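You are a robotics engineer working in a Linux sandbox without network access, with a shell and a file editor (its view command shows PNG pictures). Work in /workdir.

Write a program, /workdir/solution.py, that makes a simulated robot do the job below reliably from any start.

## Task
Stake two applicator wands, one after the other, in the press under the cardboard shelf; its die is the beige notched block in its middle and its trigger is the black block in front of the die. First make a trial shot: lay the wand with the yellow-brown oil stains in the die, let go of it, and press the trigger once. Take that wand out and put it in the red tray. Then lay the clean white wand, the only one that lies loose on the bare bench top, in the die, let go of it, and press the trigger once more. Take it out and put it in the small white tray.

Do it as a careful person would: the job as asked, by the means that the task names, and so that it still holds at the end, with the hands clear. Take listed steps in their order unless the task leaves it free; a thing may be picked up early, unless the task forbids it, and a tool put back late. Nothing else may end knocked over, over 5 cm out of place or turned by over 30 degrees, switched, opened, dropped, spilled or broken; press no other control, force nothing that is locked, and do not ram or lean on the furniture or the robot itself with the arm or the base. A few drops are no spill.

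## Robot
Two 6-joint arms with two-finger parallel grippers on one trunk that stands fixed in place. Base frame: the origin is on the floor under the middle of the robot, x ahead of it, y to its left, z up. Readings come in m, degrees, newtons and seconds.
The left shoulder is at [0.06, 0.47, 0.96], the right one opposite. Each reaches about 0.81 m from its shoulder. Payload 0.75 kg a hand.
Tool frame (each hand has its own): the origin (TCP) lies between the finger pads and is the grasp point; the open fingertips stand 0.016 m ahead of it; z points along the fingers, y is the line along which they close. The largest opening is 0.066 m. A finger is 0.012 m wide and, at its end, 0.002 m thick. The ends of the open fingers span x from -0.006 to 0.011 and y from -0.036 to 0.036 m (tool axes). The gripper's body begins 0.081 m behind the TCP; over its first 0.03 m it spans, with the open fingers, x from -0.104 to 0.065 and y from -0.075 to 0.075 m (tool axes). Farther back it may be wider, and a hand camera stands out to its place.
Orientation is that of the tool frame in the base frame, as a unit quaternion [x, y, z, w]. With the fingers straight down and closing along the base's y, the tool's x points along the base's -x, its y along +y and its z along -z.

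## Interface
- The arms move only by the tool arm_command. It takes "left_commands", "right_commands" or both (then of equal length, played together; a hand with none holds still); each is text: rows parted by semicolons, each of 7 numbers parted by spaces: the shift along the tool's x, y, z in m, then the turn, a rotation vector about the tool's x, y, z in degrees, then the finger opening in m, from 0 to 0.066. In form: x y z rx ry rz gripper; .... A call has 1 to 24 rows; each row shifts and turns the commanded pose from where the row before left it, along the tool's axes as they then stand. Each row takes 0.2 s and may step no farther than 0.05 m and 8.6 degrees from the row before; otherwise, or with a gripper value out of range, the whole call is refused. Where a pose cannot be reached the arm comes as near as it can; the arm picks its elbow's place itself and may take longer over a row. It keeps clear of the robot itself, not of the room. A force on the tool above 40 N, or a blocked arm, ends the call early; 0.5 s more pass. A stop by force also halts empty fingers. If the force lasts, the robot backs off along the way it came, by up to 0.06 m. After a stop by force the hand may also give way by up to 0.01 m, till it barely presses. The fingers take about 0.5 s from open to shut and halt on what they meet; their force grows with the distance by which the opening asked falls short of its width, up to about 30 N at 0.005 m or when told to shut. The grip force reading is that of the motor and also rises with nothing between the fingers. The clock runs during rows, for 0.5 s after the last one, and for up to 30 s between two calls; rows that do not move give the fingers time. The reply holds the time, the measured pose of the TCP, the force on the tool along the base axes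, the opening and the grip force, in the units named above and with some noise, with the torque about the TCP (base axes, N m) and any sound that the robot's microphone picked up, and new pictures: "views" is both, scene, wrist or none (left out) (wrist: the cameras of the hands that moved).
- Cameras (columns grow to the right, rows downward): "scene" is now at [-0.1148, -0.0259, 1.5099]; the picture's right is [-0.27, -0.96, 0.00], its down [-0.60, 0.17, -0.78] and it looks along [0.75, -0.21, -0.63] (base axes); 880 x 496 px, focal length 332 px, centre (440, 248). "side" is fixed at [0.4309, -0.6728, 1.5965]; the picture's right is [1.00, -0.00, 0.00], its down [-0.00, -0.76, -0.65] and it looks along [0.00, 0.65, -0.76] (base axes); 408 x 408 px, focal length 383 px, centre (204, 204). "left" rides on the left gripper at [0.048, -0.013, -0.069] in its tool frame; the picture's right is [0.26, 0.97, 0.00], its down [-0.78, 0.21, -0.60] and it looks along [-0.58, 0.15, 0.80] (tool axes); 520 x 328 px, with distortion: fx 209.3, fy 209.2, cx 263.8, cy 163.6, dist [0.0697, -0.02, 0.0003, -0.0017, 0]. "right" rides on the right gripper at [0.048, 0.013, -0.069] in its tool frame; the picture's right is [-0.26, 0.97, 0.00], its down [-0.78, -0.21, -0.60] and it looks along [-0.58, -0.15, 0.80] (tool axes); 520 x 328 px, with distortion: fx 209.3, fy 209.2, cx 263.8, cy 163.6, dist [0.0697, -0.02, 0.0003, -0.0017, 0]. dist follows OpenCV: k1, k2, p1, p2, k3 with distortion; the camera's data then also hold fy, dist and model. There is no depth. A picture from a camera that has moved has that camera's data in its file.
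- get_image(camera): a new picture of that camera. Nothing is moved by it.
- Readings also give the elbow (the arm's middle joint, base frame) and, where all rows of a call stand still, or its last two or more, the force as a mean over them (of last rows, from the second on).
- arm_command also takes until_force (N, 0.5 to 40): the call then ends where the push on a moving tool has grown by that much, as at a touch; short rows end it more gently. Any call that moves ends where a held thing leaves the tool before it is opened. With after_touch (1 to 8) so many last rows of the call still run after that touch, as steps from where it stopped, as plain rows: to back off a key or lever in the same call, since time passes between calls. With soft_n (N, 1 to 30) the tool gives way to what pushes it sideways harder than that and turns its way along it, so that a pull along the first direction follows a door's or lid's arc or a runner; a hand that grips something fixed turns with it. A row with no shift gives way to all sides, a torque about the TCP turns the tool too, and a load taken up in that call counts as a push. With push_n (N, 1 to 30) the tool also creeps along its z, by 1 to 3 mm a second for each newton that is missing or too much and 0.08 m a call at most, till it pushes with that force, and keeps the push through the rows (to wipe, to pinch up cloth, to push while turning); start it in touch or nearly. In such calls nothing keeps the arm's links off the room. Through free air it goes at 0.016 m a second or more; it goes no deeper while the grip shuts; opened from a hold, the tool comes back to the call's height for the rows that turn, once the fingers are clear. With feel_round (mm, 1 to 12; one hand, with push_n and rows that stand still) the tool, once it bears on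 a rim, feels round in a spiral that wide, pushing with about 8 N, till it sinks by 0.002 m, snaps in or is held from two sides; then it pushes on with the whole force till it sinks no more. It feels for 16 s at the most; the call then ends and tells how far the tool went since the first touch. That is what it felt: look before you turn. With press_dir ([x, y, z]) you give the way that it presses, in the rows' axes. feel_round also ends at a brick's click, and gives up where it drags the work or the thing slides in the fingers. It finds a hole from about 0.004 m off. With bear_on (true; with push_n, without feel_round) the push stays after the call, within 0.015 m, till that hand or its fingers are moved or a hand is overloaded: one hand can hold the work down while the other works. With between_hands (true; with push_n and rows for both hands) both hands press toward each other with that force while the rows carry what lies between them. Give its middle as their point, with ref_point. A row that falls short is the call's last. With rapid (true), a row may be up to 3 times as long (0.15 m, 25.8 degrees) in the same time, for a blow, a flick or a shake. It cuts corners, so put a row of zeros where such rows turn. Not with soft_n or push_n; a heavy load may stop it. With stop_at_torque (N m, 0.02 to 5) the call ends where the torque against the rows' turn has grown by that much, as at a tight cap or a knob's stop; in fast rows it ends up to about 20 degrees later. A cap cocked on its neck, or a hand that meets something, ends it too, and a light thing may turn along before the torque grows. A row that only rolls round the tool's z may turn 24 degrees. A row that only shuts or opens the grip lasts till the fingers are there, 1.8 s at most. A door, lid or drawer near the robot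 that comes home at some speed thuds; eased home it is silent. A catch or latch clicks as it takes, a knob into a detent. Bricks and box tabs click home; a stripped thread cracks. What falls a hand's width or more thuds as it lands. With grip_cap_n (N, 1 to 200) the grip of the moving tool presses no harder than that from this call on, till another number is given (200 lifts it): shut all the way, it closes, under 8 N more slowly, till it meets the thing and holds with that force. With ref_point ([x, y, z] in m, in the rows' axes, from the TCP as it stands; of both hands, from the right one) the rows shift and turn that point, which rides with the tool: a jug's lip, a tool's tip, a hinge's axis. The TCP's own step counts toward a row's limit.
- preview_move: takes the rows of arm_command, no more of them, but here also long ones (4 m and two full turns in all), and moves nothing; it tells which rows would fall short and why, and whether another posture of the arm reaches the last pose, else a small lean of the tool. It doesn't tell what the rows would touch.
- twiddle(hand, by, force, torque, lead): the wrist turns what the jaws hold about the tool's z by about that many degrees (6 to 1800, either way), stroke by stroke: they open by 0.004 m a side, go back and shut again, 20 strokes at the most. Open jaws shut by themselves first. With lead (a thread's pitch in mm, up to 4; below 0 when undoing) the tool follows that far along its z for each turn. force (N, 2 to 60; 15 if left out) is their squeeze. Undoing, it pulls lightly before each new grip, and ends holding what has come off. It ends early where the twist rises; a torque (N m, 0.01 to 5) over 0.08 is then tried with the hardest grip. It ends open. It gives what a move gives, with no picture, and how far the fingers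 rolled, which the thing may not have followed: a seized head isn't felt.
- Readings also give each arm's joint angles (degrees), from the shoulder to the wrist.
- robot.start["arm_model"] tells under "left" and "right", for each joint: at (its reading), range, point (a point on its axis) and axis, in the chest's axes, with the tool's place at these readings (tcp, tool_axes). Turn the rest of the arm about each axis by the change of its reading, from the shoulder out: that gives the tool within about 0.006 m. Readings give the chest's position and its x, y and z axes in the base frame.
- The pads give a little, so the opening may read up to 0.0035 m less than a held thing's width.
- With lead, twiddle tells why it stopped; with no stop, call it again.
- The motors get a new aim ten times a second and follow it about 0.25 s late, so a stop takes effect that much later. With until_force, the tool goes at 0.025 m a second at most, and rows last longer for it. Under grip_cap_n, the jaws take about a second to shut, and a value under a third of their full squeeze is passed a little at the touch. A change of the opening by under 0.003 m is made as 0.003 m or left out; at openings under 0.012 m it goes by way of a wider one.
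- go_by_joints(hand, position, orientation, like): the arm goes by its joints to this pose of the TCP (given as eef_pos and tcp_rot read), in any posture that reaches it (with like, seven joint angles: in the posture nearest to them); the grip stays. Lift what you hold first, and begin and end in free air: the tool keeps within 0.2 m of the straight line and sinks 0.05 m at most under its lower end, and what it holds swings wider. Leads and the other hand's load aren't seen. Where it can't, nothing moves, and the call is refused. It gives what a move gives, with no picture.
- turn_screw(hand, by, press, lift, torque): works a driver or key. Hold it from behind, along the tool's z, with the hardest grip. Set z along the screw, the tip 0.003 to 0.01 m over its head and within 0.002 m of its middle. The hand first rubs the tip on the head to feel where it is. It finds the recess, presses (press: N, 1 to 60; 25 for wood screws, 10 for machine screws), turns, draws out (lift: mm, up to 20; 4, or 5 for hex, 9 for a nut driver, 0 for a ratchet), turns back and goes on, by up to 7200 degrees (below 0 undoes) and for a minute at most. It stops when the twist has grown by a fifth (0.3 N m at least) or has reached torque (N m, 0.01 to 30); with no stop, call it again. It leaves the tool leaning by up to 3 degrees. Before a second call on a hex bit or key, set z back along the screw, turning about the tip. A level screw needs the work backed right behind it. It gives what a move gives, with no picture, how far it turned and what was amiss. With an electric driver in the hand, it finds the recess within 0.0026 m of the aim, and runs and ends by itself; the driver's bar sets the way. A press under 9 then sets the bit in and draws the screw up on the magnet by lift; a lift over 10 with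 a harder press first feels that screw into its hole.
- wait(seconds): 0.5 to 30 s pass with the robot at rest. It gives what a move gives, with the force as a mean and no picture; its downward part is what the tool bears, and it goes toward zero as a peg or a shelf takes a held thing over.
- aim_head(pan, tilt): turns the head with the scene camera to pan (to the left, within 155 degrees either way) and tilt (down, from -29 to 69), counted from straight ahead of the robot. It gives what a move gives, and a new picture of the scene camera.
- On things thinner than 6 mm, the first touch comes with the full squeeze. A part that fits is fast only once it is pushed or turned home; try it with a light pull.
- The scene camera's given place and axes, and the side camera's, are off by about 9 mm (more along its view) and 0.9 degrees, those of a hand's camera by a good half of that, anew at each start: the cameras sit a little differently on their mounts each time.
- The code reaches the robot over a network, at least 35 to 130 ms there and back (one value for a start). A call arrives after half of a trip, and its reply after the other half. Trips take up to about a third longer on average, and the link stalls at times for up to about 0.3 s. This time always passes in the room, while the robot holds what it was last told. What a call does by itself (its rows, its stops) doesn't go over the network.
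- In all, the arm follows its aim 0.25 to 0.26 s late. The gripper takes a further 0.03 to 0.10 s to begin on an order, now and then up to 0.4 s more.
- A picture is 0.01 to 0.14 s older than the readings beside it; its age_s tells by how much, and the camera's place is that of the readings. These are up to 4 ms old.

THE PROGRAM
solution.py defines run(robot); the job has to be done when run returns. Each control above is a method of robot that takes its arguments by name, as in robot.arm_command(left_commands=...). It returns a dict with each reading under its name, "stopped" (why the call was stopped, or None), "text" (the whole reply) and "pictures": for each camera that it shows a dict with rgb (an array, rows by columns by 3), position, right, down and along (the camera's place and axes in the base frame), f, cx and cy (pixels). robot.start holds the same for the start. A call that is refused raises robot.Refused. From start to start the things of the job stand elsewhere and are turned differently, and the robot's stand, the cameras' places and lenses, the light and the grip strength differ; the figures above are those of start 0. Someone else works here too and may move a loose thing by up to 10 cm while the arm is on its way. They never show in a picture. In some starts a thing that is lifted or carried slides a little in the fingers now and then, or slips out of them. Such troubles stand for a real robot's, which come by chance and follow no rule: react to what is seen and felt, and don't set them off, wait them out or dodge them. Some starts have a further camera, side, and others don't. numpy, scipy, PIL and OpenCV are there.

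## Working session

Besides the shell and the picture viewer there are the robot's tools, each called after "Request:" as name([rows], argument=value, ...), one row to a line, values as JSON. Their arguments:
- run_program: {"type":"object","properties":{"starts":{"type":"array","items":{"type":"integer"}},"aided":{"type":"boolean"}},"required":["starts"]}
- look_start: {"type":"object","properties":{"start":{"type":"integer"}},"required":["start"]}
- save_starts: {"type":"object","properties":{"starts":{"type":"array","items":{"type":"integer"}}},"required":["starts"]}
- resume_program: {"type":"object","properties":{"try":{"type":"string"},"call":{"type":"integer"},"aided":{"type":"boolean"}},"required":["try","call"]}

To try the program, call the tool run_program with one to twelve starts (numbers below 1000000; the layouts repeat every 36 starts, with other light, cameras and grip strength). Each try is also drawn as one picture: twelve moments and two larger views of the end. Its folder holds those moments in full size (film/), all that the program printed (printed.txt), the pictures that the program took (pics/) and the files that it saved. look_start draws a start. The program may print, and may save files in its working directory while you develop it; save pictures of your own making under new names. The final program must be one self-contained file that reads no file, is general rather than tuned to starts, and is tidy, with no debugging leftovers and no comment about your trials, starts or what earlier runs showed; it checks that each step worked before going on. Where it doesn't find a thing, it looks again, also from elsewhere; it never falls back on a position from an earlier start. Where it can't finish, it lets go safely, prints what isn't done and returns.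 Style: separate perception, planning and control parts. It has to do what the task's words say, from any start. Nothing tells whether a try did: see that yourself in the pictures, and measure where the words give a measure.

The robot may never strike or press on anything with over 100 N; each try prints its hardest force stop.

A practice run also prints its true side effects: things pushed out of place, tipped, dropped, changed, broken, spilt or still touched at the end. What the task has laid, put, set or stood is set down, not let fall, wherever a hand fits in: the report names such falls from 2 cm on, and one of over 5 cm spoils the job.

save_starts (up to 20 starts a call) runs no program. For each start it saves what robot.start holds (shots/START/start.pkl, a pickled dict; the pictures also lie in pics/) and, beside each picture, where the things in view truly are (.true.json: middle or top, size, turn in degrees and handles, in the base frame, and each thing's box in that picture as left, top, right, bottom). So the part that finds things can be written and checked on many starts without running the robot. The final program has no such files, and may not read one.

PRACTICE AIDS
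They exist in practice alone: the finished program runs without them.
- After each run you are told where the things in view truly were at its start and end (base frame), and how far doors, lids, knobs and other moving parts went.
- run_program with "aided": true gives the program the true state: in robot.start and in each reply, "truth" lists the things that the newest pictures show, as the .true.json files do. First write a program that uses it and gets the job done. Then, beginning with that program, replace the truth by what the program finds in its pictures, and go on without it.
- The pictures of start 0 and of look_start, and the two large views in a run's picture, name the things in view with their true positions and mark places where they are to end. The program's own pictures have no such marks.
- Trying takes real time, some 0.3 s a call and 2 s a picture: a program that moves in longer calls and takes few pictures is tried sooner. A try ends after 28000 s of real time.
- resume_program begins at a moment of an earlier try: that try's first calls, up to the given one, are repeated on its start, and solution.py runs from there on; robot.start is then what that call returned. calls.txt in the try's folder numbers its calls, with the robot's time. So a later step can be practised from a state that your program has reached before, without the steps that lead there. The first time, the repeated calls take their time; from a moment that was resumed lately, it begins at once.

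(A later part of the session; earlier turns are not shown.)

Request:
run_program(starts=[41004,41005,41006,41007,41008,41009], aided=true)

```text
start 41004: the program ran to its end; ended at 724 s after 452 calls; force stops 0; side effects: none; picture: runs/029_start41004/film.png
truly, at the start (base frame, m): oil-stained wand middle [0.465, -0.347, 0.759], turned 0.0 degrees; middle press die top [0.485, -0.043, 0.787], turned -90.0 degrees; middle press trigger middle [0.474, -0.055, 0.785], slid to -0.0 (shut 0.0, open 0.003); reject tray middle [0.594, -0.346, 0.767], turned 159.0 degrees; applicator wand middle [0.495, 0.266, 0.759], turned -71.0 degrees; weighing tray middle [0.6, 0.335, 0.76], turned 0.0 degrees; flocked tip middle [0.461, 0.255, 0.759], turned -71.0 degrees; staking pin middle [0.511, -0.122, 0.796], slid to -0.0 (shut 0.0, open 0.006); masking tape roll middle [0.604, 0.208, 0.803], turned -20.0 degrees; wand stem middle [0.696, 0.119, 0.905], turned 128.0 degrees; wide tape roll middle [0.603, 0.206, 0.772], turned -70.0 degrees; square bottle cap middle [0.485, 0.377, 0.763], turned -42.0 degrees; wand stem middle [0.708, 0.069, 0.905], turned 118.0 degrees; wand stem middle [0.694, 0.095, 0.905], turned -72.0 degrees; wand stem middle [0.696, 0.002, 0.905], turned 146.0 degrees; wand stem middle [0.721, 0.001, 0.905], turned 178.0 degrees
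truly, at the end (base frame, m): oil-stained wand middle [0.599, -0.35, 0.762], turned -85.0 degrees; middle press die top [0.485, -0.043, 0.787], turned -90.0 degrees; middle press trigger middle [0.474, -0.055, 0.785], slid to -0.0 (shut 0.0, open 0.003); reject tray middle [0.594, -0.346, 0.767], turned 159.0 degrees; applicator wand middle [0.579, 0.345, 0.763], turned 90.0 degrees; weighing tray middle [0.6, 0.335, 0.76], turned 0.0 degrees; square bottle cap middle [0.485, 0.377, 0.763], turned -42.0 degrees; masking tape roll middle [0.604, 0.208, 0.803], turned -20.0 degrees; wide tape roll middle [0.603, 0.206, 0.772], turned -70.0 degrees; staking pin middle [0.511, 0.011, 0.796], slid to -0.0 (shut 0.0, open 0.006); flocked tip middle [0.614, 0.345, 0.763], turned 91.0 degrees; fan head middle [0.542, 0.572, 0.878], turned to -0.0 degrees (shut 0.0, open 45.0); wand stem middle [0.696, 0.119, 0.905], turned 128.0 degrees; fan rotor middle [0.542, 0.578, 0.88], turned to 0.0 degrees (shut 0.0, open 360.0); tissue pack middle [0.617, 0.452, 0.767], turned -8.0 degrees; wand stem middle [0.694, 0.095, 0.905], turned -72.0 degrees
truly, parts that move: middle press trigger slides from 0 (shut) to 3 (open) mm: -0 at the start, -0 to 2.6 on the way, -0 at the end; staking pin slides from 0 (shut) to 6 (open) mm: -0 at the start, -0 to 4.9 on the way, -0 at the end; fan head turns from 0 (shut) to 45 (open) degrees: -0 at the start, -0 to -0 on the way, -0 at the end; fan rotor turns from 0 (shut) to 360 (open) degrees: 0 at the start, 0 to 0 on the way, 0 at the end; middle press air lever turns from 90 (shut) to 0 (open) degrees: 0 at the start, 0 to 0 on the way, 0 at the end; fan switch slides from 0 (shut) to 12 (open) mm: 0 at the start, 0 to 0 on the way,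 0 at the end
scenario [('right', 'rise', 0, 0.5), ('left', 'rise', 2, 0.5)] | DROP#32 at ([ -16.4 -284.7   28.6] h-90.7 d0.4) | oil-stained wand: the wand slipped out of the fingers | die#112 [ 1  0 46] t90 | die#114 [ 1  0 46] t90 | CLICK#125 | die#136 [ 1  0 46] t90 | tray#171 [ 114 -307   12] t96 | die#341 [ 1 -1 46] t90 | die#344 [ 1 -1 46] t90 | CLICK#355 | die#368 [ 1  0 46] t90 | DROP#383 at ([-15.7  -2.6  69.4] h-0.6 d-0.1) | clean wand: the wand slipped out of the fingers | die#388 [ 0 -1 46] t90 | tray#451 [ 94 388  13] t90 | both wands are staked and in their trays | calls 452 cpu 98

start 41005: the program ran to its end; ended at 619 s after 327 calls; force stops 0; side effects: none; picture: runs/029_start41005/film.png
truly, at the start (base frame, m): oil-stained wand middle [0.465, -0.347, 0.759], turned 0.0 degrees; middle press die top [0.485, -0.043, 0.787], turned -90.0 degrees; middle press trigger middle [0.474, -0.055, 0.785], slid to -0.0 (shut 0.0, open 0.003); reject tray middle [0.658, -0.48, 0.767], turned -9.0 degrees; applicator wand middle [0.495, 0.266, 0.759], turned -71.0 degrees; weighing tray middle [0.6, 0.335, 0.76], turned 0.0 degrees; staking pin middle [0.511, 0.011, 0.796], slid to -0.0 (shut 0.0, open 0.006); flocked tip middle [0.465, -0.382, 0.759], turned 0.0 degrees; flocked tip middle [0.461, 0.255, 0.759], turned -71.0 degrees; wand stem middle [0.696, 0.119, 0.905], turned 128.0 degrees; masking tape roll middle [0.604, 0.208, 0.803], turned -20.0 degrees; wand stem middle [0.708, 0.069, 0.905], turned 118.0 degrees; wand stem middle [0.696, 0.002, 0.905], turned 146.0 degrees; wand stem middle [0.694, 0.095, 0.905], turned -72.0 degrees; wide tape roll middle [0.603, 0.206, 0.772], turned -70.0 degrees; wand stem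 middle [0.721, 0.001, 0.905], turned 178.0 degrees
truly, at the end (base frame, m): oil-stained wand middle [0.649, -0.48, 0.763], turned 83.0 degrees; middle press die top [0.485, -0.043, 0.787], turned -90.0 degrees; middle press trigger middle [0.474, -0.055, 0.785], slid to -0.0 (shut 0.0, open 0.003); reject tray middle [0.658, -0.48, 0.767], turned -9.0 degrees; applicator wand middle [0.594, 0.302, 0.763], turned 78.0 degrees; weighing tray middle [0.615, 0.309, 0.76], turned -1.0 degrees; square bottle cap middle [0.485, 0.377, 0.763], turned -42.0 degrees; masking tape roll middle [0.604, 0.208, 0.803], turned -20.0 degrees; wide tape roll middle [0.603, 0.206, 0.772], turned -70.0 degrees; staking pin middle [0.511, 0.011, 0.796], slid to -0.0 (shut 0.0, open 0.006); flocked tip middle [0.628, 0.295, 0.763], turned 78.0 degrees; wand stem middle [0.696, 0.119, 0.905], turned 128.0 degrees; fan head middle [0.542, 0.572, 0.878], turned to -0.0 degrees (shut 0.0, open 45.0); tissue pack middle [0.617, 0.452, 0.767], turned -8.0 degrees; wand stem middle [0.694, 0.095, 0.905], turned -72.0 degrees; wand stem middle [0.708, 0.069, 0.905], turned 118.0 degrees
truly, parts that move: middle press trigger slides from 0 (shut) to 3 (open) mm: -0 at the start, -0 to 2.3 on the way, -0 at the end; staking pin slides from 0 (shut) to 6 (open) mm: -0 at the start, -0 to 6 on the way, -0 at the end; fan head turns from 0 (shut) to 45 (open) degrees: -0 at the start, -0 to -0 on the way, -0 at the end; fan rotor turns from 0 (shut) to 360 (open) degrees: 0 at the start, 0 to 0 on the way, 0 at the end; middle press air lever turns from 90 (shut) to 0 (open) degrees: 0 at the start, 0 to 0 on the way, 0 at the end; fan switch slides from 0 (shut) to 12 (open) mm: 0 at the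 start, 0 to 0 on the way, 0 at the end; stapler arm turns from 0 (shut) to 9 (open) degrees: -0 at the start, -0 to -0 on the way, -0 at the end
scenario [('right', 'rise', 2, 0.5), ('left', 'rise', 0, 1)] | die#82 [ 2 -1 46] t90 | die#84 [ 2 -1 46] t90 | CLICK#94 | die#105 [ 2 -2 46] t90 | DROP#120 at ([-13.2  -1.7  62.8] h3.5 d0.1) | oil-stained wand: the wand slipped out of the fingers | die#125 [ 0 -1 46] t90 | tray#157 [ 164 -437   13] t90 | DROP#188 at ([ 20.4 312.4  55.5] h-160.7 d-0.8) | clean wand: the wand slipped out of the fingers | die#264 [ 2 -2 46] t90 | die#267 [ 2 -2 46] t90 | CLICK#278 | die#291 [ 2  0 46] t90 | tray#326 [109 345  13] t90 | both wands are staked and in their trays | calls 327 cpu 92

start 41006: the program ran to its end; ended at 617 s after 329 calls; force stops 0; side effects: none; picture: runs/029_start41006/film.png
truly, at the start (base frame, m): oil-stained wand middle [0.515, -0.347, 0.759], turned 0.0 degrees; middle press die top [0.535, -0.043, 0.787], turned -90.0 degrees; middle press trigger middle [0.524, -0.055, 0.785], slid to -0.0 (shut 0.0, open 0.003); reject tray middle [0.647, -0.484, 0.767], turned 63.0 degrees; applicator wand middle [0.544, 0.266, 0.759], turned -71.0 degrees; weighing tray middle [0.65, 0.335, 0.76], turned 0.0 degrees; staking pin middle [0.561, -0.122, 0.796], slid to -0.0 (shut 0.0, open 0.006); staking pin middle [0.561, 0.011, 0.796], slid to -0.0 (shut 0.0, open 0.006); wand stem middle [0.746, 0.002, 0.905], turned 146.0 degrees; wand stem middle [0.771, 0.001, 0.905], turned 178.0 degrees; flocked tip middle [0.511, 0.255, 0.759], turned -71.0 degrees; wand stem middle [0.758, 0.07, 0.905], turned 118.0 degrees; plastic bag middle [0.781, 0.011, 0.912]; cardboard sheet middle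 [0.787, -0.012, 0.892], turned -90.0 degrees; cardboard sheet middle [0.787, -0.01, 0.885], turned -90.0 degrees; cardboard sheet middle [0.787, -0.008, 0.878], turned -90.0 degrees
truly, at the end (base frame, m): oil-stained wand middle [0.642, -0.475, 0.763], turned 33.0 degrees; middle press die top [0.535, -0.043, 0.787], turned -90.0 degrees; middle press trigger middle [0.524, -0.055, 0.785], slid to -0.0 (shut 0.0, open 0.003); reject tray middle [0.647, -0.484, 0.767], turned 63.0 degrees; applicator wand middle [0.634, 0.341, 0.762], turned -94.0 degrees; weighing tray middle [0.65, 0.335, 0.76], turned 0.0 degrees; square bottle cap middle [0.535, 0.377, 0.763], turned -42.0 degrees; masking tape roll middle [0.654, 0.208, 0.803], turned -20.0 degrees; wide tape roll middle [0.653, 0.206, 0.772], turned -70.0 degrees; staking pin middle [0.561, 0.011, 0.796], slid to -0.0 (shut 0.0, open 0.006); flocked tip middle [0.668, 0.341, 0.758], turned -94.0 degrees; wand stem middle [0.746, 0.119, 0.905], turned 128.0 degrees; fan head middle [0.592, 0.572, 0.878], turned to -0.0 degrees (shut 0.0, open 45.0); fan rotor middle [0.592, 0.578, 0.88], turned to 0.0 degrees (shut 0.0, open 360.0); tissue pack middle [0.667, 0.452, 0.767], turned -8.0 degrees; wand stem middle [0.744, 0.095, 0.905], turned -72.0 degrees
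truly, parts that move: middle press trigger slides from 0 (shut) to 3 (open) mm: -0 at the start, -0 to 2.3 on the way, -0 at the end; staking pin slides from 0 (shut) to 6 (open) mm: -0 at the start, -0 to 4.9 on the way, -0 at the end; fan head turns from 0 (shut) to 45 (open) degrees: -0 at the start, -0 to -0 on the way, -0 at the end; fan rotor turns from 0 (shut) to 360 (open) degrees: 0 at the start, 0 to 0 on the way, 0 at the end; middle press air lever turns from 90 (shut) to 0 (open) degrees: 0 at the start, 0 to 0 on the way, 0 at the end; fan switch slides from 0 (shut) to 12 (open) mm: 0 at the start, 0 to 0 on the way, 0 at the end; stapler arm turns from 0 (shut) to 9 (open) degrees: -0 at the start, -0 to -0 on the way, -0 at the end
scenario [('right', 'travel', 1, 0.3), ('left', 'travel', 1, 0.3)] | DROP#63 at ([ -20.9 -282.3  132.8] h-0.5 d-0.6) | #64 !! None heard: thud | oil-stained wand: the wand slipped out of the fingers | die#70 [  -6 -280    9] t90 | die#107 [ 1 -1 46] t90 | die#109 [ 1 -1 46] t90 | CLICK#120 | die#128 [ 1  0 46] t90 | tray#158 [ 107 -432   13] t90 | DROP#226 at ([-27.4 304.2 173.4] h28.6 d1.6) | #227 !! None heard: thud | clean wand: the wand slipped out of the fingers | die#233 [  4 278   9] t90 | die#275 [ 2  0 46] t90 | die#278 [ 2  0 46] t90 | CLICK#289 | die#298 [ 2  0 46] t90 | tray#328 [ 99 384  12] t96 | both wands are staked and in their trays | calls 329 cpu 105

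start 41007: the program ran to its end; ended at 1001 s after 399 calls; force stops 0; side effects: none; picture: runs/029_start41007/film.png
truly, at the start (base frame, m): oil-stained wand middle [0.515, -0.297, 0.759], turned 0.0 degrees; middle press die top [0.535, 0.007, 0.787], turned -90.0 degrees; middle press trigger middle [0.524, -0.005, 0.785], slid to -0.0 (shut 0.0, open 0.003); reject tray middle [0.656, -0.408, 0.767], turned 82.0 degrees; applicator wand middle [0.545, 0.316, 0.759], turned -71.0 degrees; weighing tray middle [0.65, 0.385, 0.76], turned 0.0 degrees; staking pin middle [0.561, -0.072, 0.796], slid to -0.0 (shut 0.0, open 0.006); flocked tip middle [0.515, -0.332, 0.759], turned 0.0 degrees; staking pin middle [0.561, 0.061, 0.796], slid to -0.0 (shut 0.0, open 0.006)
truly, at the end (base frame, m): oil-stained wand middle [0.651, -0.385, 0.763], turned -128.0 degrees; middle press die top [0.535, 0.007, 0.787], turned -90.0 degrees; middle press trigger middle [0.524, -0.005, 0.785], slid to -0.0 (shut 0.0, open 0.003); reject tray middle [0.656, -0.408, 0.767], turned 82.0 degrees; applicator wand middle [0.556, 0.224, 0.759], turned 127.0 degrees; weighing tray middle [0.65, 0.385, 0.76], turned 0.0 degrees; square bottle cap middle [0.535, 0.427, 0.763], turned -42.0 degrees; masking tape roll middle [0.654, 0.258, 0.803], turned -20.0 degrees; wide tape roll middle [0.653, 0.256, 0.772], turned -70.0 degrees; staking pin middle [0.561, -0.072, 0.796], slid to -0.0 (shut 0.0, open 0.006); staking pin middle [0.561, 0.061, 0.796], slid to -0.0 (shut 0.0, open 0.006); wand stem middle [0.746, 0.169, 0.905], turned 128.0 degrees; fan head middle [0.592, 0.622, 0.878], turned to -0.0 degrees (shut 0.0, open 45.0); fan rotor middle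 [0.592, 0.628, 0.88], turned to 0.0 degrees (shut 0.0, open 360.0); flocked tip middle [0.679, -0.406, 0.763], turned -128.0 degrees; tissue pack middle [0.667, 0.502, 0.767], turned -8.0 degrees
truly, parts that move: middle press trigger slides from 0 (shut) to 3 (open) mm: -0 at the start, -0 to 3 on the way, -0 at the end; staking pin slides from 0 (shut) to 6 (open) mm: -0 at the start, -0 to 4.9 on the way, -0 at the end; fan head turns from 0 (shut) to 45 (open) degrees: -0 at the start, -0 to -0 on the way, -0 at the end; fan rotor turns from 0 (shut) to 360 (open) degrees: 0 at the start, 0 to 0 on the way, 0 at the end; middle press air lever turns from 90 (shut) to 0 (open) degrees: 0 at the start, 0 to 0 on the way, 0 at the end; fan switch slides from 0 (shut) to 12 (open) mm: 0 at the start, 0 to 0 on the way, 0 at the end
scenario [('right', 'travel', 1, 1), ('left', 'travel', 2, 0.6)] | DROP#61 at ([-25.9   2.4  97.9] h-0.1 d5.0) | oil-stained wand: the wand slipped out of the fingers | die#68 [-41  18  12] t83 | die#119 [ 1  0 46] t90 | die#121 [ 1  0 46] t90 | CLICK#134 | die#142 [ 1  0 46] t90 | tray#172 [ 116 -392   13] t90 | die#255 [ 0  1 46] t90 | die#258 [ 0  1 46] t90 | CLICK#270 | die#278 [ 0  0 46] t90 | DROP#292 at ([-64.2 259.5 147.4] h17.4 d-2.5) | #293 !! None heard: thud | clean wand: the wand slipped out of the fingers | die#297 [ 21 217   9] t90 | clean wand: the wand was not found | die#312 [ 21 217   9] t90 | clean wand: the wand was not found | die#327 [ 21 217   9] t90 | clean wand: the wand was not found | die#342 [ 21 217   9] t90 | clean wand: the wand was not found | die#357 [ 21 217   9] t90 | clean wand: the wand was not found | die#372 [ 21 217   9] t90 | clean wand: the wand is not where it was | die#385 [ 21 217   9] t90 |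 clean wand: the wand was not found | not done: put the clean wand in the white tray | calls 399 cpu 379

start 41008: the program ran to its end; ended at 749 s after 351 calls; force stops 4, the hardest at 49 N; side effects: none; picture: runs/029_start41008/film.png
truly, at the start (base frame, m): oil-stained wand middle [0.465, -0.247, 0.759], turned 0.0 degrees; middle press die top [0.485, 0.057, 0.787], turned -90.0 degrees; middle press trigger middle [0.474, 0.045, 0.785], slid to -0.0 (shut 0.0, open 0.003); reject tray middle [0.584, -0.36, 0.767], turned -56.0 degrees; applicator wand middle [0.494, 0.366, 0.759], turned -71.0 degrees; weighing tray middle [0.622, 0.421, 0.76], turned 180.0 degrees; flocked tip middle [0.461, 0.355, 0.759], turned -71.0 degrees; masking tape roll middle [0.604, 0.308, 0.803], turned -20.0 degrees; staking pin middle [0.511, -0.022, 0.796], slid to -0.0 (shut 0.0, open 0.006); wand stem middle [0.696, 0.219, 0.905], turned 128.0 degrees; staking pin middle [0.511, 0.111, 0.796], slid to -0.0 (shut 0.0, open 0.006); wide tape roll middle [0.603, 0.306, 0.772], turned -70.0 degrees; wand stem middle [0.694, 0.195, 0.905], turned -72.0 degrees; wand stem middle [0.708, 0.17, 0.905], turned 118.0 degrees; square bottle cap middle [0.485, 0.477, 0.763], turned -42.0 degrees; wand stem middle [0.696, 0.102, 0.905], turned 146.0 degrees
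truly, at the end (base frame, m): oil-stained wand middle [0.662, -0.406, 0.763], turned -146.0 degrees; middle press die top [0.485, 0.057, 0.787], turned -90.0 degrees; middle press trigger middle [0.474, 0.045, 0.785], slid to -0.0 (shut 0.0, open 0.003); reject tray middle [0.656, -0.412, 0.767], turned -57.0 degrees; applicator wand middle [0.608, 0.431, 0.763], turned -114.0 degrees; weighing tray middle [0.622, 0.421, 0.76], turned 179.0 degrees; square bottle cap middle [0.485, 0.477, 0.763], turned -42.0 degrees; masking tape roll middle [0.604, 0.308, 0.803], turned -20.0 degrees; wide tape roll middle [0.603, 0.306, 0.772], turned -70.0 degrees; staking pin middle [0.511, 0.111, 0.796], slid to -0.0 (shut 0.0, open 0.006); wand stem middle [0.696, 0.219, 0.905], turned 128.0 degrees; flocked tip middle [0.64, 0.417, 0.763], turned -114.0 degrees; fan head middle [0.542, 0.672, 0.878], turned to -0.0 degrees (shut 0.0, open 45.0); wand stem middle [0.694, 0.195, 0.905], turned -72.0 degrees; tissue pack middle [0.617, 0.552, 0.767], turned -8.0 degrees; wand stem middle [0.708, 0.17, 0.905], turned 118.0 degrees
truly, parts that move: middle press trigger slides from 0 (shut) to 3 (open) mm: -0 at the start, -0 to 2.3 on the way, -0 at the end; staking pin slides from 0 (shut) to 6 (open) mm: -0 at the start, -0 to 4.9 on the way, -0 at the end; fan head turns from 0 (shut) to 45 (open) degrees: -0 at the start, -0 to -0 on the way, -0 at the end; fan rotor turns from 0 (shut) to 360 (open) degrees: 0 at the start, 0 to 0 on the way, 0 at the end; middle press air lever turns from 90 (shut) to 0 (open) degrees: 0 at the start, 0 to 0 on the way, 0 at the end; fan switch slides from 0 (shut) to 12 (open) mm: 0 at the start, 0 to 0 on the way, 0 at the end; stapler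 arm turns from 0 (shut) to 9 (open) degrees: -0 at the start, -0 to -0 on the way, -0 at the end
scenario [('right', 'rise', 1, 1), ('left', 'travel', 1, 1)] | DROP#60 at ([ -19.8 -280.    57.6] h1.9 d-0.0) | oil-stained wand: the wand slipped out of the fingers | #76 !! stopped in row 12 (right hand): the force on the tool passed its limit at 40 N (the readings are from after the stop); the commanded pose is now the measured one stopped in row 12 (right hand): | #77 !! stopped in row 3 (right hand): the force on the tool passed its limit at 45 N (the readings are from after the stop); the commanded pose is now the measured one stopped in row 3 (right hand): t | #78 !! stopped in row 2 (right hand): the force on the tool passed its limit at 47 N (the readings are from after the stop); the commanded pose is now the measured one stopped in row 2 (right hand): t | #79 !! stopped in row 2 (right hand): the force on the tool passed its limit at 49 N (the readings are from after the stop); the commanded pose is now the measured one stopped in row 2 (right hand): t | oil-stained wand: the right arm was stopped: stopped in row 2 (right hand): the force on the tool passed its limit at 49 N (the readings are from after the stop); the commanded pose is now the measure | die#124 [ 2  1 46] t90 | die#126 [ 2  1 46] t90 | CLICK#138 | die#144 [ 1  0 46] t90 | tray#175 [ 177 -463   13] t90 | DROP#237 at ([-24.7  -0.1 101.7] h-0.0 d4.8) | clean wand: the wand slipped out of the fingers | die#244 [-42 -48  12] t84 | die#294 [ 1  1 46] t90 | die#297 [ 1  1 46] t90 | CLICK#308 | die#315 [ 2  1 46] t90 | tray#350 [123 374  13] t90 | both wands are staked and in their trays | calls 351 cpu 150

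start 41009: the program ran to its end; ended at 959 s after 402 calls; force stops 0; side effects: none; picture: runs/029_start41009/film.png
truly, at the start (base frame, m): oil-stained wand middle [0.465, -0.347, 0.759], turned 0.0 degrees; middle press die top [0.485, -0.043, 0.787], turned -90.0 degrees; middle press trigger middle [0.474, -0.055, 0.785], slid to -0.0 (shut 0.0, open 0.003); reject tray middle [0.552, -0.441, 0.767], turned -83.0 degrees; applicator wand middle [0.494, 0.266, 0.759], turned -71.0 degrees; weighing tray middle [0.6, 0.335, 0.76], turned 0.0 degrees; flocked tip middle [0.461, 0.255, 0.759], turned -71.0 degrees; masking tape roll middle [0.604, 0.208, 0.803], turned -20.0 degrees; wand stem middle [0.696, 0.119, 0.905], turned 128.0 degrees; wide tape roll middle [0.603, 0.206, 0.772], turned -70.0 degrees; flocked tip middle [0.465, -0.382, 0.759], turned 0.0 degrees; wand stem middle [0.708, 0.07, 0.905], turned 118.0 degrees; wand stem middle [0.694, 0.095, 0.905], turned -72.0 degrees; wand stem middle [0.696, 0.002, 0.905], turned 146.0 degrees; square bottle cap middle [0.485, 0.377, 0.763], turned -42.0 degrees; wand stem middle [0.721, 0.001, 0.905], turned 178.0 degrees
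truly, at the end (base frame, m): oil-stained wand middle [0.45, -0.456, 0.758], turned 20.0 degrees; middle press die top [0.485, -0.043, 0.787], turned -90.0 degrees; middle press trigger middle [0.474, -0.055, 0.785], slid to -0.0 (shut 0.0, open 0.003); reject tray middle [0.552, -0.441, 0.767], turned -83.0 degrees; applicator wand middle [0.582, 0.348, 0.763], turned 100.0 degrees; weighing tray middle [0.6, 0.335, 0.76], turned 0.0 degrees; flocked tip middle [0.429, -0.429, 0.754], turned 20.0 degrees; square bottle cap middle [0.485, 0.377, 0.763], turned -42.0 degrees; masking tape roll middle [0.604, 0.208, 0.803], turned -20.0 degrees; wide tape roll middle [0.603, 0.206, 0.772], turned -70.0 degrees; staking pin middle [0.511, 0.011, 0.796], slid to -0.0 (shut 0.0, open 0.006); flocked tip middle [0.617, 0.354, 0.763], turned 100.0 degrees; fan head middle [0.542, 0.572, 0.878], turned to -0.0 degrees (shut 0.0, open 45.0); wand stem middle [0.696, 0.119, 0.905], turned 128.0 degrees; fan rotor middle [0.542, 0.578, 0.88], turned to 0.0 degrees (shut 0.0, open 360.0); tissue pack middle [0.617, 0.452, 0.767], turned -8.0 degrees
truly, parts that move: middle press trigger slides from 0 (shut) to 3 (open) mm: -0 at the start, -0 to 3 on the way, -0 at the end; fan head turns from 0 (shut) to 45 (open) degrees: -0 at the start, -0 to -0 on the way, -0 at the end; fan rotor turns from 0 (shut) to 360 (open) degrees: 0 at the start, 0 to 0 on the way, 0 at the end; staking pin slides from 0 (shut) to 6 (open) mm: -0 at the start, -0 to 6 on the way, -0 at the end; middle press air lever turns from 90 (shut) to 0 (open) degrees: 0 at the start, 0 to 0 on the way, 0 at the end; fan switch slides from 0 (shut) to 12 (open) mm: 0 at the start, 0 to 0 on the way, 0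 at the end
scenario [('right', 'travel', 2, 0.8), ('left', 'rise', 2, 1)] | die#82 [ 2  1 46] t90 | die#84 [ 2  1 46] t90 | CLICK#96 | die#107 [ 2  0 46] t90 | DROP#125 at ([ -72.5 -357.5  173.6] h-23.9 d-2.4) | #126 !! None heard: thud | oil-stained wand: the wand slipped out of the fingers | die#130 [ -35 -413    8] t96 | oil-stained wand: the wand was not found | die#145 [ -35 -413    8] t96 | oil-stained wand: the wand was not found | die#160 [ -35 -413    8] t96 | oil-stained wand: the wand was not found | die#175 [ -35 -413    8] t96 | oil-stained wand: the wand is not where it was | die#184 [ -35 -413    8] t96 | oil-stained wand: the wand was not found | die#199 [ -35 -413    8] t96 | oil-stained wand: the wand was not found | die#214 [ -35 -413    8] t96 | oil-stained wand: the wand was not found | die#312 [ 2 -2 46] t90 | die#315 [ 2 -2 46] t90 | CLICK#329 | die#342 [ 0  1 46] t90 | DROP#356 at ([-13.9  -1.   96.3] h-1.0 d0.2) | clean wand: the wand slipped out of the fingers | die#361 [ 2 -1 46] t90 | tray#401 [ 97 391  13] t90 | not done: put the oil-stained wand in the red tray | calls 402 cpu 358
```

```bash
cd /workdir; sed -n '/DROP#60/,/#82/p' runs/029_start41008/trace.txt | cut -c1-170 | head -60; cat pw.py pv.py
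```

```text
DROP#60 at ([ -19.8 -280.    57.6] h1.9 d-0.0)
oil-stained wand: the wand slipped out of the fingers
== right get_clear #62
   #63 lift_off(1) got [ 0.4 -0.4  1.8] e108
   #64 slide(1) ([ -30.  -281.6  112. ] y2 p40 r1) err [-1.8 -0.2  1. ] rot 0.5 e107
== right find_tray #65
   #66 travel(1) ([ -90. -450.  200.] y-30 p38 r0) err [-0.   1.8  2.7] rot 1.5 e120
   #67 tray q0.88 ([ 168.  -462.3    0.2] h-57.5 d-0.0)
   #67 tray q0.68 ([ 158.4 -444.9    0.2] h32.1 d-0.1)
   #67 tray q0.72 ([ 153.4 -450.3   -1.1] h32.0 d0.3)
   #67 tray q0.36 ([  12.2 -473.3    0.6] h-89.8 d0.0)
   #68 travel(1) ([  20. -420.  140.] y-15 p45 r0) err [-3.4  0.1  0.1] rot 0.8 e111
   #69 tray q0.88 ([ 168.4 -463.8   -0.1] h-57.5 d-0.1)
   #69 tray q0.69 ([ 166.4 -441.     0. ] h32.6 d-0.1)
   #69 tray q0.42 ([ 159.5 -463.1   -0.1] h-70.8 d0.0)
   #69 tray q0.46 ([  27.1 -402.4   -1.3] h90.2 d-0.1)
   #70 travel(1) ([ -20. -460.  220.] y-25 p38 r0) err [-3.2  0.8 -0.1] rot 0.8 e109
   #71 tray q0.87 ([ 169.3 -468.9    0.3] h-57.6 d-0.1)
   #71 tray q0.46 ([ 146.2 -460.7   -0.2] h32.3 d0.0)
   #71 tray q0.46 ([ 159.9 -466.9    0.3] h-71.5 d0.0)
   #71 tray q0.55 ([ 170.4 -450.2    0.2] h32.8 d0.0)
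   #71 tray q0.87 ([ 169.3 -468.9    0.3] h-57.6 d-0.1)
== right find_wand #71
   #72 travel(1) ([ -40. -310.  130.] y-5 p35 r0) err [-1.7 -0.8  2.6] rot 0.5 e107
   #73 lying q0.91 ([ -19.9 -274.2    8.2] h1.9 d0.3) true [  -4 -275    9] err [ 0.6  1.3 -0.9] tilt 90 intool [-57.8 -36.6 113.2]
   looks_like True True
== right take_loose #73
   #74 travel(1) ([ -28.5 -289.2   60.2] y2 p40 r16) err [-1.1  1.6  2.6] rot 0.8 e114
   #75 lying q0.92 ([ -21.2 -274.9    8.5] h1.7 d0.1) true [  -4 -275    9] err [-0.7  0.6 -0.5] tilt 90 intool [-30.    4.3  48. ]
   #76 !! stopped in row 12 (right hand): the force on the tool passed its limit at 40 N (the readings are from after the stop); the commanded pose is now the measured on
   #77 !! stopped in row 3 (right hand): the force on the tool passed its limit at 45 N (the readings are from after the stop); the commanded pose is now the measured one
   #78 !! stopped in row 2 (right hand): the force on the tool passed its limit at 47 N (the readings are from after the stop); the commanded pose is now the measured one
   #79 !! stopped in row 2 (right hand): the force on the tool passed its limit at 49 N (the readings are from after the stop); the commanded pose is now the measured one
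oil-stained wand: the right arm was stopped: stopped in row 2 (right hand): the force on the tool passed its limit at 49 N (the readings are from after the stop); the com
== right get_clear #79
   #84 lift_off(5) got [-0.1 -1.1  3.1] e98
   #85 slide(1) ([ -34.9 -253.1  118.4] y0 p41 r-16) err [ 0.8 -0.1  1.2] rot 1.1 e95
== right find_tray #86
   #87 travel(1) ([  40. -440.  220.] y-40 p38 r0) err [ 1.7  2.1 -1.8] rot 1.4 e88
   #88 tray q0.99 ([ 166.2 -471.4    0.8] h-56.8 d0.5)
   #88 tray q0.45 ([ 162.4 -474.7    0.7] h-48.4 d0.0)
   #88 tray q0.73 ([  30.1 -273.7   -2.2] h-89.9 d-0.0)
   #88 tray q0.73 ([  30.1 -273.8   -2.2] h90.1 d0.0)
   #88 tray q0.99 ([ 166.2 -471.4    0.8] h-56.8 d0.5)
== right find_wand #88
   #89 travel(1) ([ -40. -310.  130.] y-5 p35 r0) err [4.4 0.9 3.4] rot 1.1 e106
   #90 lying q0.92 ([ -20.3 -275.6    8.2] h2.2 d0.7) true [  -4 -275    9] err [ 0.2 -0.  -1. ] tilt 90 intool [-63.9 -31.4 111. ]
   looks_like True True
== right take_loose #90
   #91 travel(1) ([ -28.8 -290.7   60.2] y2 p40 r16) err [0.8 0.8 2. ] rot 1.3 e115
   #92 lying q0.95 ([ -21.4 -275.1    8.6] h1.9 d0.3) true [  -4 -275    9] err [-0.9  0.4 -0.5] tilt 90 intool [-31.6   2.4  47. ]
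   #93 travel(1) ([ -29.4 -276.    62.3] y2 p40 r0) err [ 0.4 -0.3  0.2] rot 0.8 e107
   #94 lying q0.89 ([ -21.1 -274.6    8.6] h1.7 d0.4) true [  -4 -275    9] err [-0.6  0.9 -0.5] tilt 90 intool [-28.6  -0.9  46.5]
   #94 lying q0.92 ([ -20.7 -274.3    9. ] h1.7 d0.0) true [  -4 -275    9] err [-0.2  1.2 -0. ] tilt 90 intool [-28.7  -1.   46.6]
   #96 slide(1) ([ -29.7 -274.6   40.3] y2 p40 r0) err [2.4 1.3 1.9] rot 1.1 e106
   #97 lying q0.94 ([ -21.  -274.4    9. ] h1.7 d-0.0) true [  -4 -275    9] err [-0.5  1.1 -0. ] tilt 90 intool [-16.5   1.8  29.6]
   #98 creep ask [ -2.5  -1.6 -10.7] got [ -2.7  -2.4 -11.6]
   #99 creep ask [ 0.2  0.8 -2.9] got [ 0.7  1.6 -2. ]
   #100 creep ask [-0.5 -0.8 -1.4] got [-0.   0.2 -0.6]
   #100 sink(3) ([ -30.  -274.6   27.3] y2 p40 r0) err [0.5 1.  0.8] rot 0.2 e106
from dv import *
# pw.py run:n,n run:n  -> crops round the true wand, enlarged
ims=[]
for a in sys.argv[1:]:
    run,ns=a.split(':'); name,L,org,T=next(logs(run))
    for n in map(int,ns.split(',')):
        est,v,r=moment(L,n); t=tr(r,'oil-stained wand' if est.side=='right' else 'applicator wand')
        u=v.project(transform(est.seen(v,STATION),np.array(t['centre'])-org)); d=norm(transform(est.seen(v,STATION),np.array(t['centre'])-org))
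        w=int(min(20/d,200)); im=draw(v,[],380/w,(int(u[0]-w/2),int(u[1]-w/2),w,w),text='%s #%d'%(run[-5:],n)); ims.append(im)
sheet(ims,4)
import sys,pickle,cv2,numpy as np
from dv import *
# pv.py run n1,n2,... [scale] [box]
L=pickle.load(open(glob.glob('runs/%s*/log.pkl'%sys.argv[1])[0],'rb')); N=[int(x) for x in sys.argv[2].split(',')]
s=float(sys.argv[3]) if len(sys.argv)>3 else 1.5; box=eval(sys.argv[4]) if len(sys.argv)>4 else (110,0,300,220); ov=len(sys.argv)>5
ims=[]
for n in N:
    e=[e for e in L if e['n']==n and 'r' in e][0]; side=[k for k in e['r']['pictures'] if k in('left','right')][0]; v=View(e['r'],side); Q=[]
    if ov:
        for t in [t for t in L if t['n']==n and t['name']=='track' and t['block']!=MOUNT]:
            est=Estimator(side,L[0]['r']); est.keep(Fit(*t['fit'])); sh={'WandShape':WAND,'BlockShape':PRESS,'red tray':RED_TRAY,'white tray':WHITE_TRAY}[t['shape']]
            v.cover(v.fingers,est.seen(v,MOUNT)); Q.append(v.outline(sh,est.seen(v,t['block']))[1])
    ims.append(draw(v,Q,s,box,text='#%d'%n))
sheet(ims,min(len(ims),max(1,int(1560/ims[0].shape[1]))))
```

```bash
cd /workdir; sed -n '/DROP#125/,/#146/p' runs/029_start41009/trace.txt | cut -c1-170 | head -50; sed -n '/DROP#292/,/#312/p' runs/029_start41007/trace.txt | cut -c1-170 | head -50
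```

```text
DROP#125 at ([ -72.5 -357.5  173.6] h-23.9 d-2.4)
   #126 !! None heard: thud
oil-stained wand: the wand slipped out of the fingers
== right get_clear #127
== right over_die #128
   #129 travel(1) ([-22.8   0.  100. ] y-0 p35 r0) err [ 0.  -1.6  1.4] rot 0.1 e62
   #130 press q0.73 tool ([-22.7  -1.8 100.9] y-0 p35 r-0)
   #130 lying q0.37 ([-11.8   1.1  46. ] h1.7 d-0.1) true [ -35 -413    8] err [ 39.7 414.6  38. ] tilt 96 intool [-22.5  -3.   51.2]
   #130 lying q0.41 ([-13.2  -0.   51.7] h-1.5 d-8.4) true [ -35 -413    8] err [ 38.1 412.6  46.1] tilt 96 intool [-20.4  -1.9  45.7]
== right find_wand #130
   #131 travel(1) ([ -40. -310.  130.] y-5 p35 r0) err [-2.   1.6  1.1] rot 0.5 e118
   #132 lying q0.25 ([ -59.  -359.9    8.7] h99.6 d-0.5) true [ -35 -413    8] err [-26.8  69.4   0.8] tilt 96 intool [-80.7  54.2  93. ]
   #132 lying q0.25 ([ -57.7 -306.6    8.8] h88.0 d1.1) true [ -35 -413    8] err [-22.1 122.9   0.5] tilt 96 intool [-83.5   0.7  91.2]
   #132 lying q0.40 ([  18.4 -347.3    7.4] h-84.8 d-0.2) true [ -35 -413    8] err [54.9 49.3 -0.6] tilt 96 intool [-20.7  34.7 138.3]
   #132 lying q0.21 ([ -54.7 -239.5    8.7] h-94.8 d0.2) true [ -35 -413    8] err [-21.  157.    0.7] tilt 96 intool [-86.5 -66.3  90. ]
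   #133 travel(1) ([ -30. -380.  150.] y-15 p35 r0) err [-0.4  2.8 -0.4] rot 0.5 e117
   #134 lying q0.99 ([ -23.4 -426.1    8.6] h128.6 d6.5) true [ -35 -413    8] err [ 1.4 -0.3 -1.2] tilt 96 intool [-64.9  46.6 126.6]
   looks_like True False
   #134 lying q0.55 ([ -36.1 -409.2    7.7] h128.9 d1.4) true [ -35 -413    8] err [-11.4  16.6  -0.7] tilt 96 intool [-80.2  33.7 118.3]
   #134 lying q0.27 ([ 118.  -327.5    9.3] h-89.5 d-2.6) true [ -35 -413    8] err [153.2  69.    2.1] tilt 96 intool [ 26.2 -85.7 190.2]
   #134 lying q0.29 ([ -58.  -364.3    7.9] h96.4 d-0.3) true [ -35 -413    8] err [-24.9  65.1  -0.1] tilt 96 intool [-107.2   -3.7   99.6]
   #135 travel(1) ([ -50. -250.  120.] y-0 p40 r0) err [-0.2  2.7  0.6] rot 0.3 e118
   #136 lying q0.46 ([ -28.2 -198.    11.4] h-87.2 d-2.5) true [ -35 -413    8] err [  7.7 198.5   4.1] tilt 96 intool [-51.8 -49.4  97.1]
   #136 lying q0.51 ([  12.6 -352.7    9.5] h-84.0 d-4.7) true [ -35 -413    8] err [49.3 43.9  2.8] tilt 96 intool [-23.6 106.1 125. ]
   #136 lying q0.19 ([ -59.8 -301.2    8.9] h100.3 d0.5) true [ -35 -413    8] err [-27.8 128.1   0.7] tilt 96 intool [-79.5  54.8  79.1]
   #136 lying q0.36 ([  19.7 -332.8   10.9] h11.2 d2.1) true [ -35 -413    8] err [70.9 83.4  2.3] tilt 96 intool [-15.7  85.4 128.2]
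   #137 travel(1) ([  30. -410.  170.] y-15 p38 r0) err [-3.4  5.2  2.1] rot 0.6 e107
   #138 lying q0.33 ([ 101.5 -325.8   10.4] h-175.9 d-0.9) true [ -35 -413    8] err [120.   86.1   2.6] tilt 96 intool [-56.8 -94.3 159.7]
   #138 lying q0.36 ([  18.1 -327.2    8.2] h10.7 d2.5) true [ -35 -413    8] err [69.3 88.8 -0.5] tilt 96 intool [-124.1  -70.7  113.2]
   #138 lying q0.36 ([ 130.5 -455.6    9.6] h101.0 d-0.2) true [ -35 -413    8] err [162.3 -26.4   1.7] tilt 96 intool [ -8.9  24.4 197.3]
   #138 lying q0.44 ([ 119.5 -462.2   10.8] h-173.8 d-1.4) true [ -35 -413    8] err [138.1 -51.    3.2] tilt 96 intool [-13.5  33.2 190.2]
   #139 travel(1) ([ -60. -150.  130.] y-0 p35 r0) err [ 1.5 -0.2  3.9] rot 0.3 e101
   #140 lying q0.55 ([   0.1 -242.5   10. ] h89.1 d-0.4) true [ -35 -413    8] err [ 35.3 187.    2.1] tilt 96 intool [-22.9  91.8 134.6]
   #140 lying q0.25 ([ -61.  -200.1    9.2] h102.6 d-0.4) true [ -35 -413    8] err [-29.6 229.    1.3] tilt 96 intool [-74.   49.8 100.3]
   #140 lying q0.26 ([-60.4 -64.5   9.1] h-102.0 d0.4) true [ -35 -413    8] err [-28.9 332.4   1. ] tilt 96 intool [-73.8 -85.9 100.5]
   #140 lying q0.47 ([ 42.6 -26.7  19.8] h-91.9 d5.7) true [ -35 -413    8] err [ 77.1 369.9  10.2] tilt 96 intool [  16.3 -123.6  151.3]
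   #140 lying q0.35 ([  6.2 -49.9  18.2] h79.0 d6.4) true [ -35 -413    8] err [ 44.4 379.2   8.3] tilt 96 intool [-16.6 -98.5 133.4]
   #140 lying q0.30 ([ -30.  -163.2   20. ] h108.2 d3.2) true [ -35 -413    8] err [ -0.1 265.5  11. ] tilt 96 intool [-42.4  12.9 109.3]
   #141 travel(1) ([-60. -30. 130.] y-0 p35 r14) err [-1.1  0.3  0.7] rot 0.4 e86
   #142 lying q0.31 ([-59.6  -7.4   9.2] h-89.5 d0.4) true [ -35 -413    8] err [-24.5 389.1   1.1] tilt 96 intool [-69.7   7.8 101.6]
   #142 lying q0.27 ([-60.  -55.1   8.2] h96.4 d0.8) true [ -35 -413    8] err [-26.9 374.3   0. ] tilt 96 intool [-64.8  55.7  93.4]
   #142 lying q0.41 ([-35.1  89.9   9.8] h-77.6 d-2.6) true [ -35 -413    8] err [  3.4 486.8   2.5] tilt 96 intool [-62.3 -87.3 133.8]
   #142 lying q0.23 ([-60.5  75.4  10.1] h-100.3 d5.2) true [ -35 -413    8] err [-28.4 472.3   0.6] tilt 96 intool [-80.8 -73.6 115.9]
   #142 lying q0.37 ([ 8.9  5.2 20.7] h-89.4 d0.4) true [ -35 -413    8] err [ 44.1 401.7  12.6] tilt 96 intool [ -8.1  -8.2 133.8]
   #142 lying q0.45 ([12.9 38.9 17.8] h-87.7 d2.1) true [ -35 -413    8] err [ 48.6 435.4   9.2] tilt 96 intool [-14.4 -38.1 146.8]
   #142 lying q0.48 ([-25.7 -27.8  20. ] h98.0 d-4.3) true [ -35 -413    8] err [  7.  401.5  13.3] tilt 96 intool [-32.8  24.6 108.4]
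   #142 lying q0.53 ([42.1 22.8 21.7] h88.9 d2.1) true [ -35 -413    8] err [ 77.4 452.3  13.1] tilt 96 intool [ 18.1 -27.2 154.5]
oil-stained wand: the wand was not found
== right get_clear #142
== right over_die #143
DROP#292 at ([-64.2 259.5 147.4] h17.4 d-2.5)
   #293 !! None heard: thud
clean wand: the wand slipped out of the fingers
== left get_clear #294
== left over_die #295
   #296 travel(1) ([-22.8   0.  100. ] y-0 p35 r0) err [ 0.2 -1.3  0.9] rot 0.4 e39
   #297 press q0.70 tool ([-22.6  -1.5 101.6] y0 p35 r-0)
   #297 lying q0.41 ([-12.6 -13.9  46.1] h-2.8 d0.0) true [ 21 217   9] err [ -17.1 -231.7   37.1] tilt 90 intool [-23.5  12.3  51.3]
   #297 lying q0.36 ([-11.9 -14.2  49.4] h-0.2 d-6.6) true [ 21 217   9] err [ -16.6 -231.3   42.3] tilt 90 intool [-21.   12.6  48.9]
== left find_wand #297
   #298 travel(1) ([-40. 310. 130.] y5 p35 r0) err [-0.7 -2.6  1.8] rot 0.6 e107
   #299 lying q0.20 ([-56.8 367.1   8.9] h-97.1 d0.3) true [ 21 217   9] err [-79.9 133.8  -0.2] tilt 90 intool [-77.8 -62.9  94.1]
   #299 lying q0.34 ([ 51.5 397.    8.3] h-87.3 d1.9) true [ 21 217   9] err [ 31.3 163.5  -1.2] tilt 90 intool [ 12.6 -82.3 157.3]
   #299 lying q0.31 ([ 52.4 344.3   8.1] h84.1 d10.2) true [ 21 217   9] err [ 33.1 143.5  -3.8] tilt 90 intool [  8.9 -30.  156. ]
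   #299 lying q0.36 ([ 49. 244.   9.] h-146.4 d1.1) true [ 21 217   9] err [14.2 17.9 -0.3] tilt 90 intool [ -0.6  69.7 149. ]
   #300 travel(1) ([-30. 380. 150.] y15 p35 r0) err [-2.8 -3.  -1.9] rot 0.9 e108
   #301 lying q0.41 ([ 54.6 347.5   8.3] h89.3 d1.9) true [ 21 217   9] err [ 33.8 147.   -1.2] tilt 90 intool [-16.   49.8 159.5]
   #301 lying q0.30 ([-62.8 422.8   9. ] h-91.0 d-0.0) true [ 21 217   9] err [-84.1 189.3  -0. ] tilt 90 intool [-92.5 -53.  104.9]
   #301 lying q0.55 ([ 71.3 342.3  10.4] h2.4 d-10.1) true [ 21 217   9] err [ 66.6 126.    4.3] tilt 90 intool [ -0.4  60.2 164.9]
   #301 lying q0.44 ([ 53.2 402.4   8.7] h-88.0 d3.0) true [ 21 217   9] err [ 32.8 169.   -1.1] tilt 90 intool [ -4.3  -2.9 165.8]
   #302 travel(1) ([-50. 250. 120.] y-0 p40 r0) err [-0.6 -0.9  2.9] rot 0.8 e107
   #303 lying q0.34 ([ 28.2 219.6   8.1] h38.8 d-6.9) true [ 21 217   9] err [20.  12.8  1. ] tilt 90 intool [-13.9  28.4 139.2]
   #303 lying q0.19 ([-59.2 165.5   8.8] h101.4 d-1.8) true [ 21 217   9] err [-83.5 -35.3   0.3] tilt 90 intool [-81.2  82.4  82.2]
   #304 travel(1) ([ 30. 410. 170.] y15 p38 r0) err [-3.7 -2.9 -4.1] rot 1.0 e98
   #305 lying q0.39 ([180.5 452.1   9.3] h179.8 d-0.9) true [ 21 217   9] err [143.  235.1   0.6] tilt 90 intool [ 32.8  -6.1 221.6]
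   #305 lying q0.54 ([166.5 344.9   9.4] h-176.7 d0.8) true [ 21 217   9] err [129.1 126.9   0.2] tilt 90 intool [  0.5  95.  197.4]
   #305 lying q0.33 ([184.5 350.1   8.7] h87.3 d2.2) true [ 21 217   9] err [164.2 149.6  -0.9] tilt 90 intool [ 14.2  94.7 209.7]
   #305 lying q0.50 ([173.8 433.1   9.1] h165.4 d-0.5) true [ 21 217   9] err [136.8 220.2   0.2] tilt 90 intool [ 24.5  11.6 215.2]
   #306 travel(1) ([-60. 150. 130.] y-0 p35 r0) err [-1.6 -0.4  0.8] rot 0.4 e89
   #307 lying q0.19 ([-57.8 207.4   9. ] h-99.0 d0.3) true [ 21 217   9] err [-81.3 -25.9  -0.1] tilt 90 intool [-66.8 -60.3 102.1]
   #307 lying q0.41 ([-30.4 153.2   9.7] h94.1 d0.9) true [ 21 217   9] err [-52.5 -47.3   0.4] tilt 90 intool [-43.3  -4.2 116.7]
   #307 lying q0.25 ([-58.8 120.6   8.6] h96.7 d0.9) true [ 21 217   9] err [-81.7 -80.   -0.7] tilt 90 intool [-68.3  28.7 101.6]
   #307 lying q0.49 ([-25.2 131.9  18.6] h-89.2 d-5.9) true [ 21 217   9] err [ -46.  -101.5   11.3] tilt 90 intool [-35.4  16.5 113.3]
   #307 lying q0.31 ([-25.8 133.8  18.6] h98.5 d-1.2) true [ 21 217   9] err [-49.2 -66.9  10. ] tilt 90 intool [-35.8  15.2 112.7]
   #307 lying q0.32 ([-26.  117.4  19.8] h-97.9 d1.6) true [ 21 217   9] err [ -49.3 -116.    10.4] tilt 90 intool [-34.5  31.3 111.3]
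   #307 lying q0.33 ([62.6 78.4 20.7] h90.4 d2.4) true [ 21 217   9] err [  41.5 -122.2   11. ] tilt 90 intool [ 39.6  71.5 160.5]
   #308 travel(1) ([-60.  30. 130.] y0 p35 r-14) err [-2.1  0.  -0.3] rot 0.5 e71
   #309 lying q0.21 ([-58.2  52.6   8.7] h-97.4 d1.5) true [ 21 217   9] err [ -81.4 -180.8   -0.8] tilt 90 intool [-61.5 -53.   94.2]
   #309 lying q0.22 ([-57.7 -60.9   9.1] h97.7 d-1.5) true [ 21 217   9] err [ -81.  -261.6    0.5] tilt 90 intool [-77.   59.5 115.7]
   #309 lying q0.21 ([-40.6 -88.8   8.5] h83.2 d-2.8) true [ 21 217   9] err [ -59.7 -289.4    0.3] tilt 90 intool [-68.2  85.  132.5]
   #309 lying q0.51 ([37.4 10.  23.7] h86.5 d8.0) true [ 21 217   9] err [  17.4 -190.6   12.4] tilt 90 intool [ 23.9  -3.  142.1]
   #309 lying q0.28 ([-27.5 123.9  20.3] h-87.9 d1.2) true [ 21 217   9] err [ -47.9 -109.5   10.9] tilt 90 intool [ -18.5 -117.5   87.8]
   #309 lying q0.37 ([ 16.3 -72.9  18.1] h90.8 d1.4) true [ 21 217   9] err [  -4.9 -273.4    8.7] tilt 90 intool [-15.4  71.1 155.6]
   #309 lying q0.38 ([ 42.9 -60.5  20.7] h-90.5 d1.0) true [ 21 217   9] err [  21.7 -294.    11.4] tilt 90 intool [ 13.2  62.2 163.9]
clean wand: the wand was not found
== left get_clear #309
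== left over_die #310
   #311 travel(1) ([-22.8   0.  100. ] y-0 p35 r0) err [-0.5 -1.7  0.9] rot 0.2 e39
   #312 press q0.70 tool ([-23.1  -2.4 102.3] y-0 p35 r-0)
```

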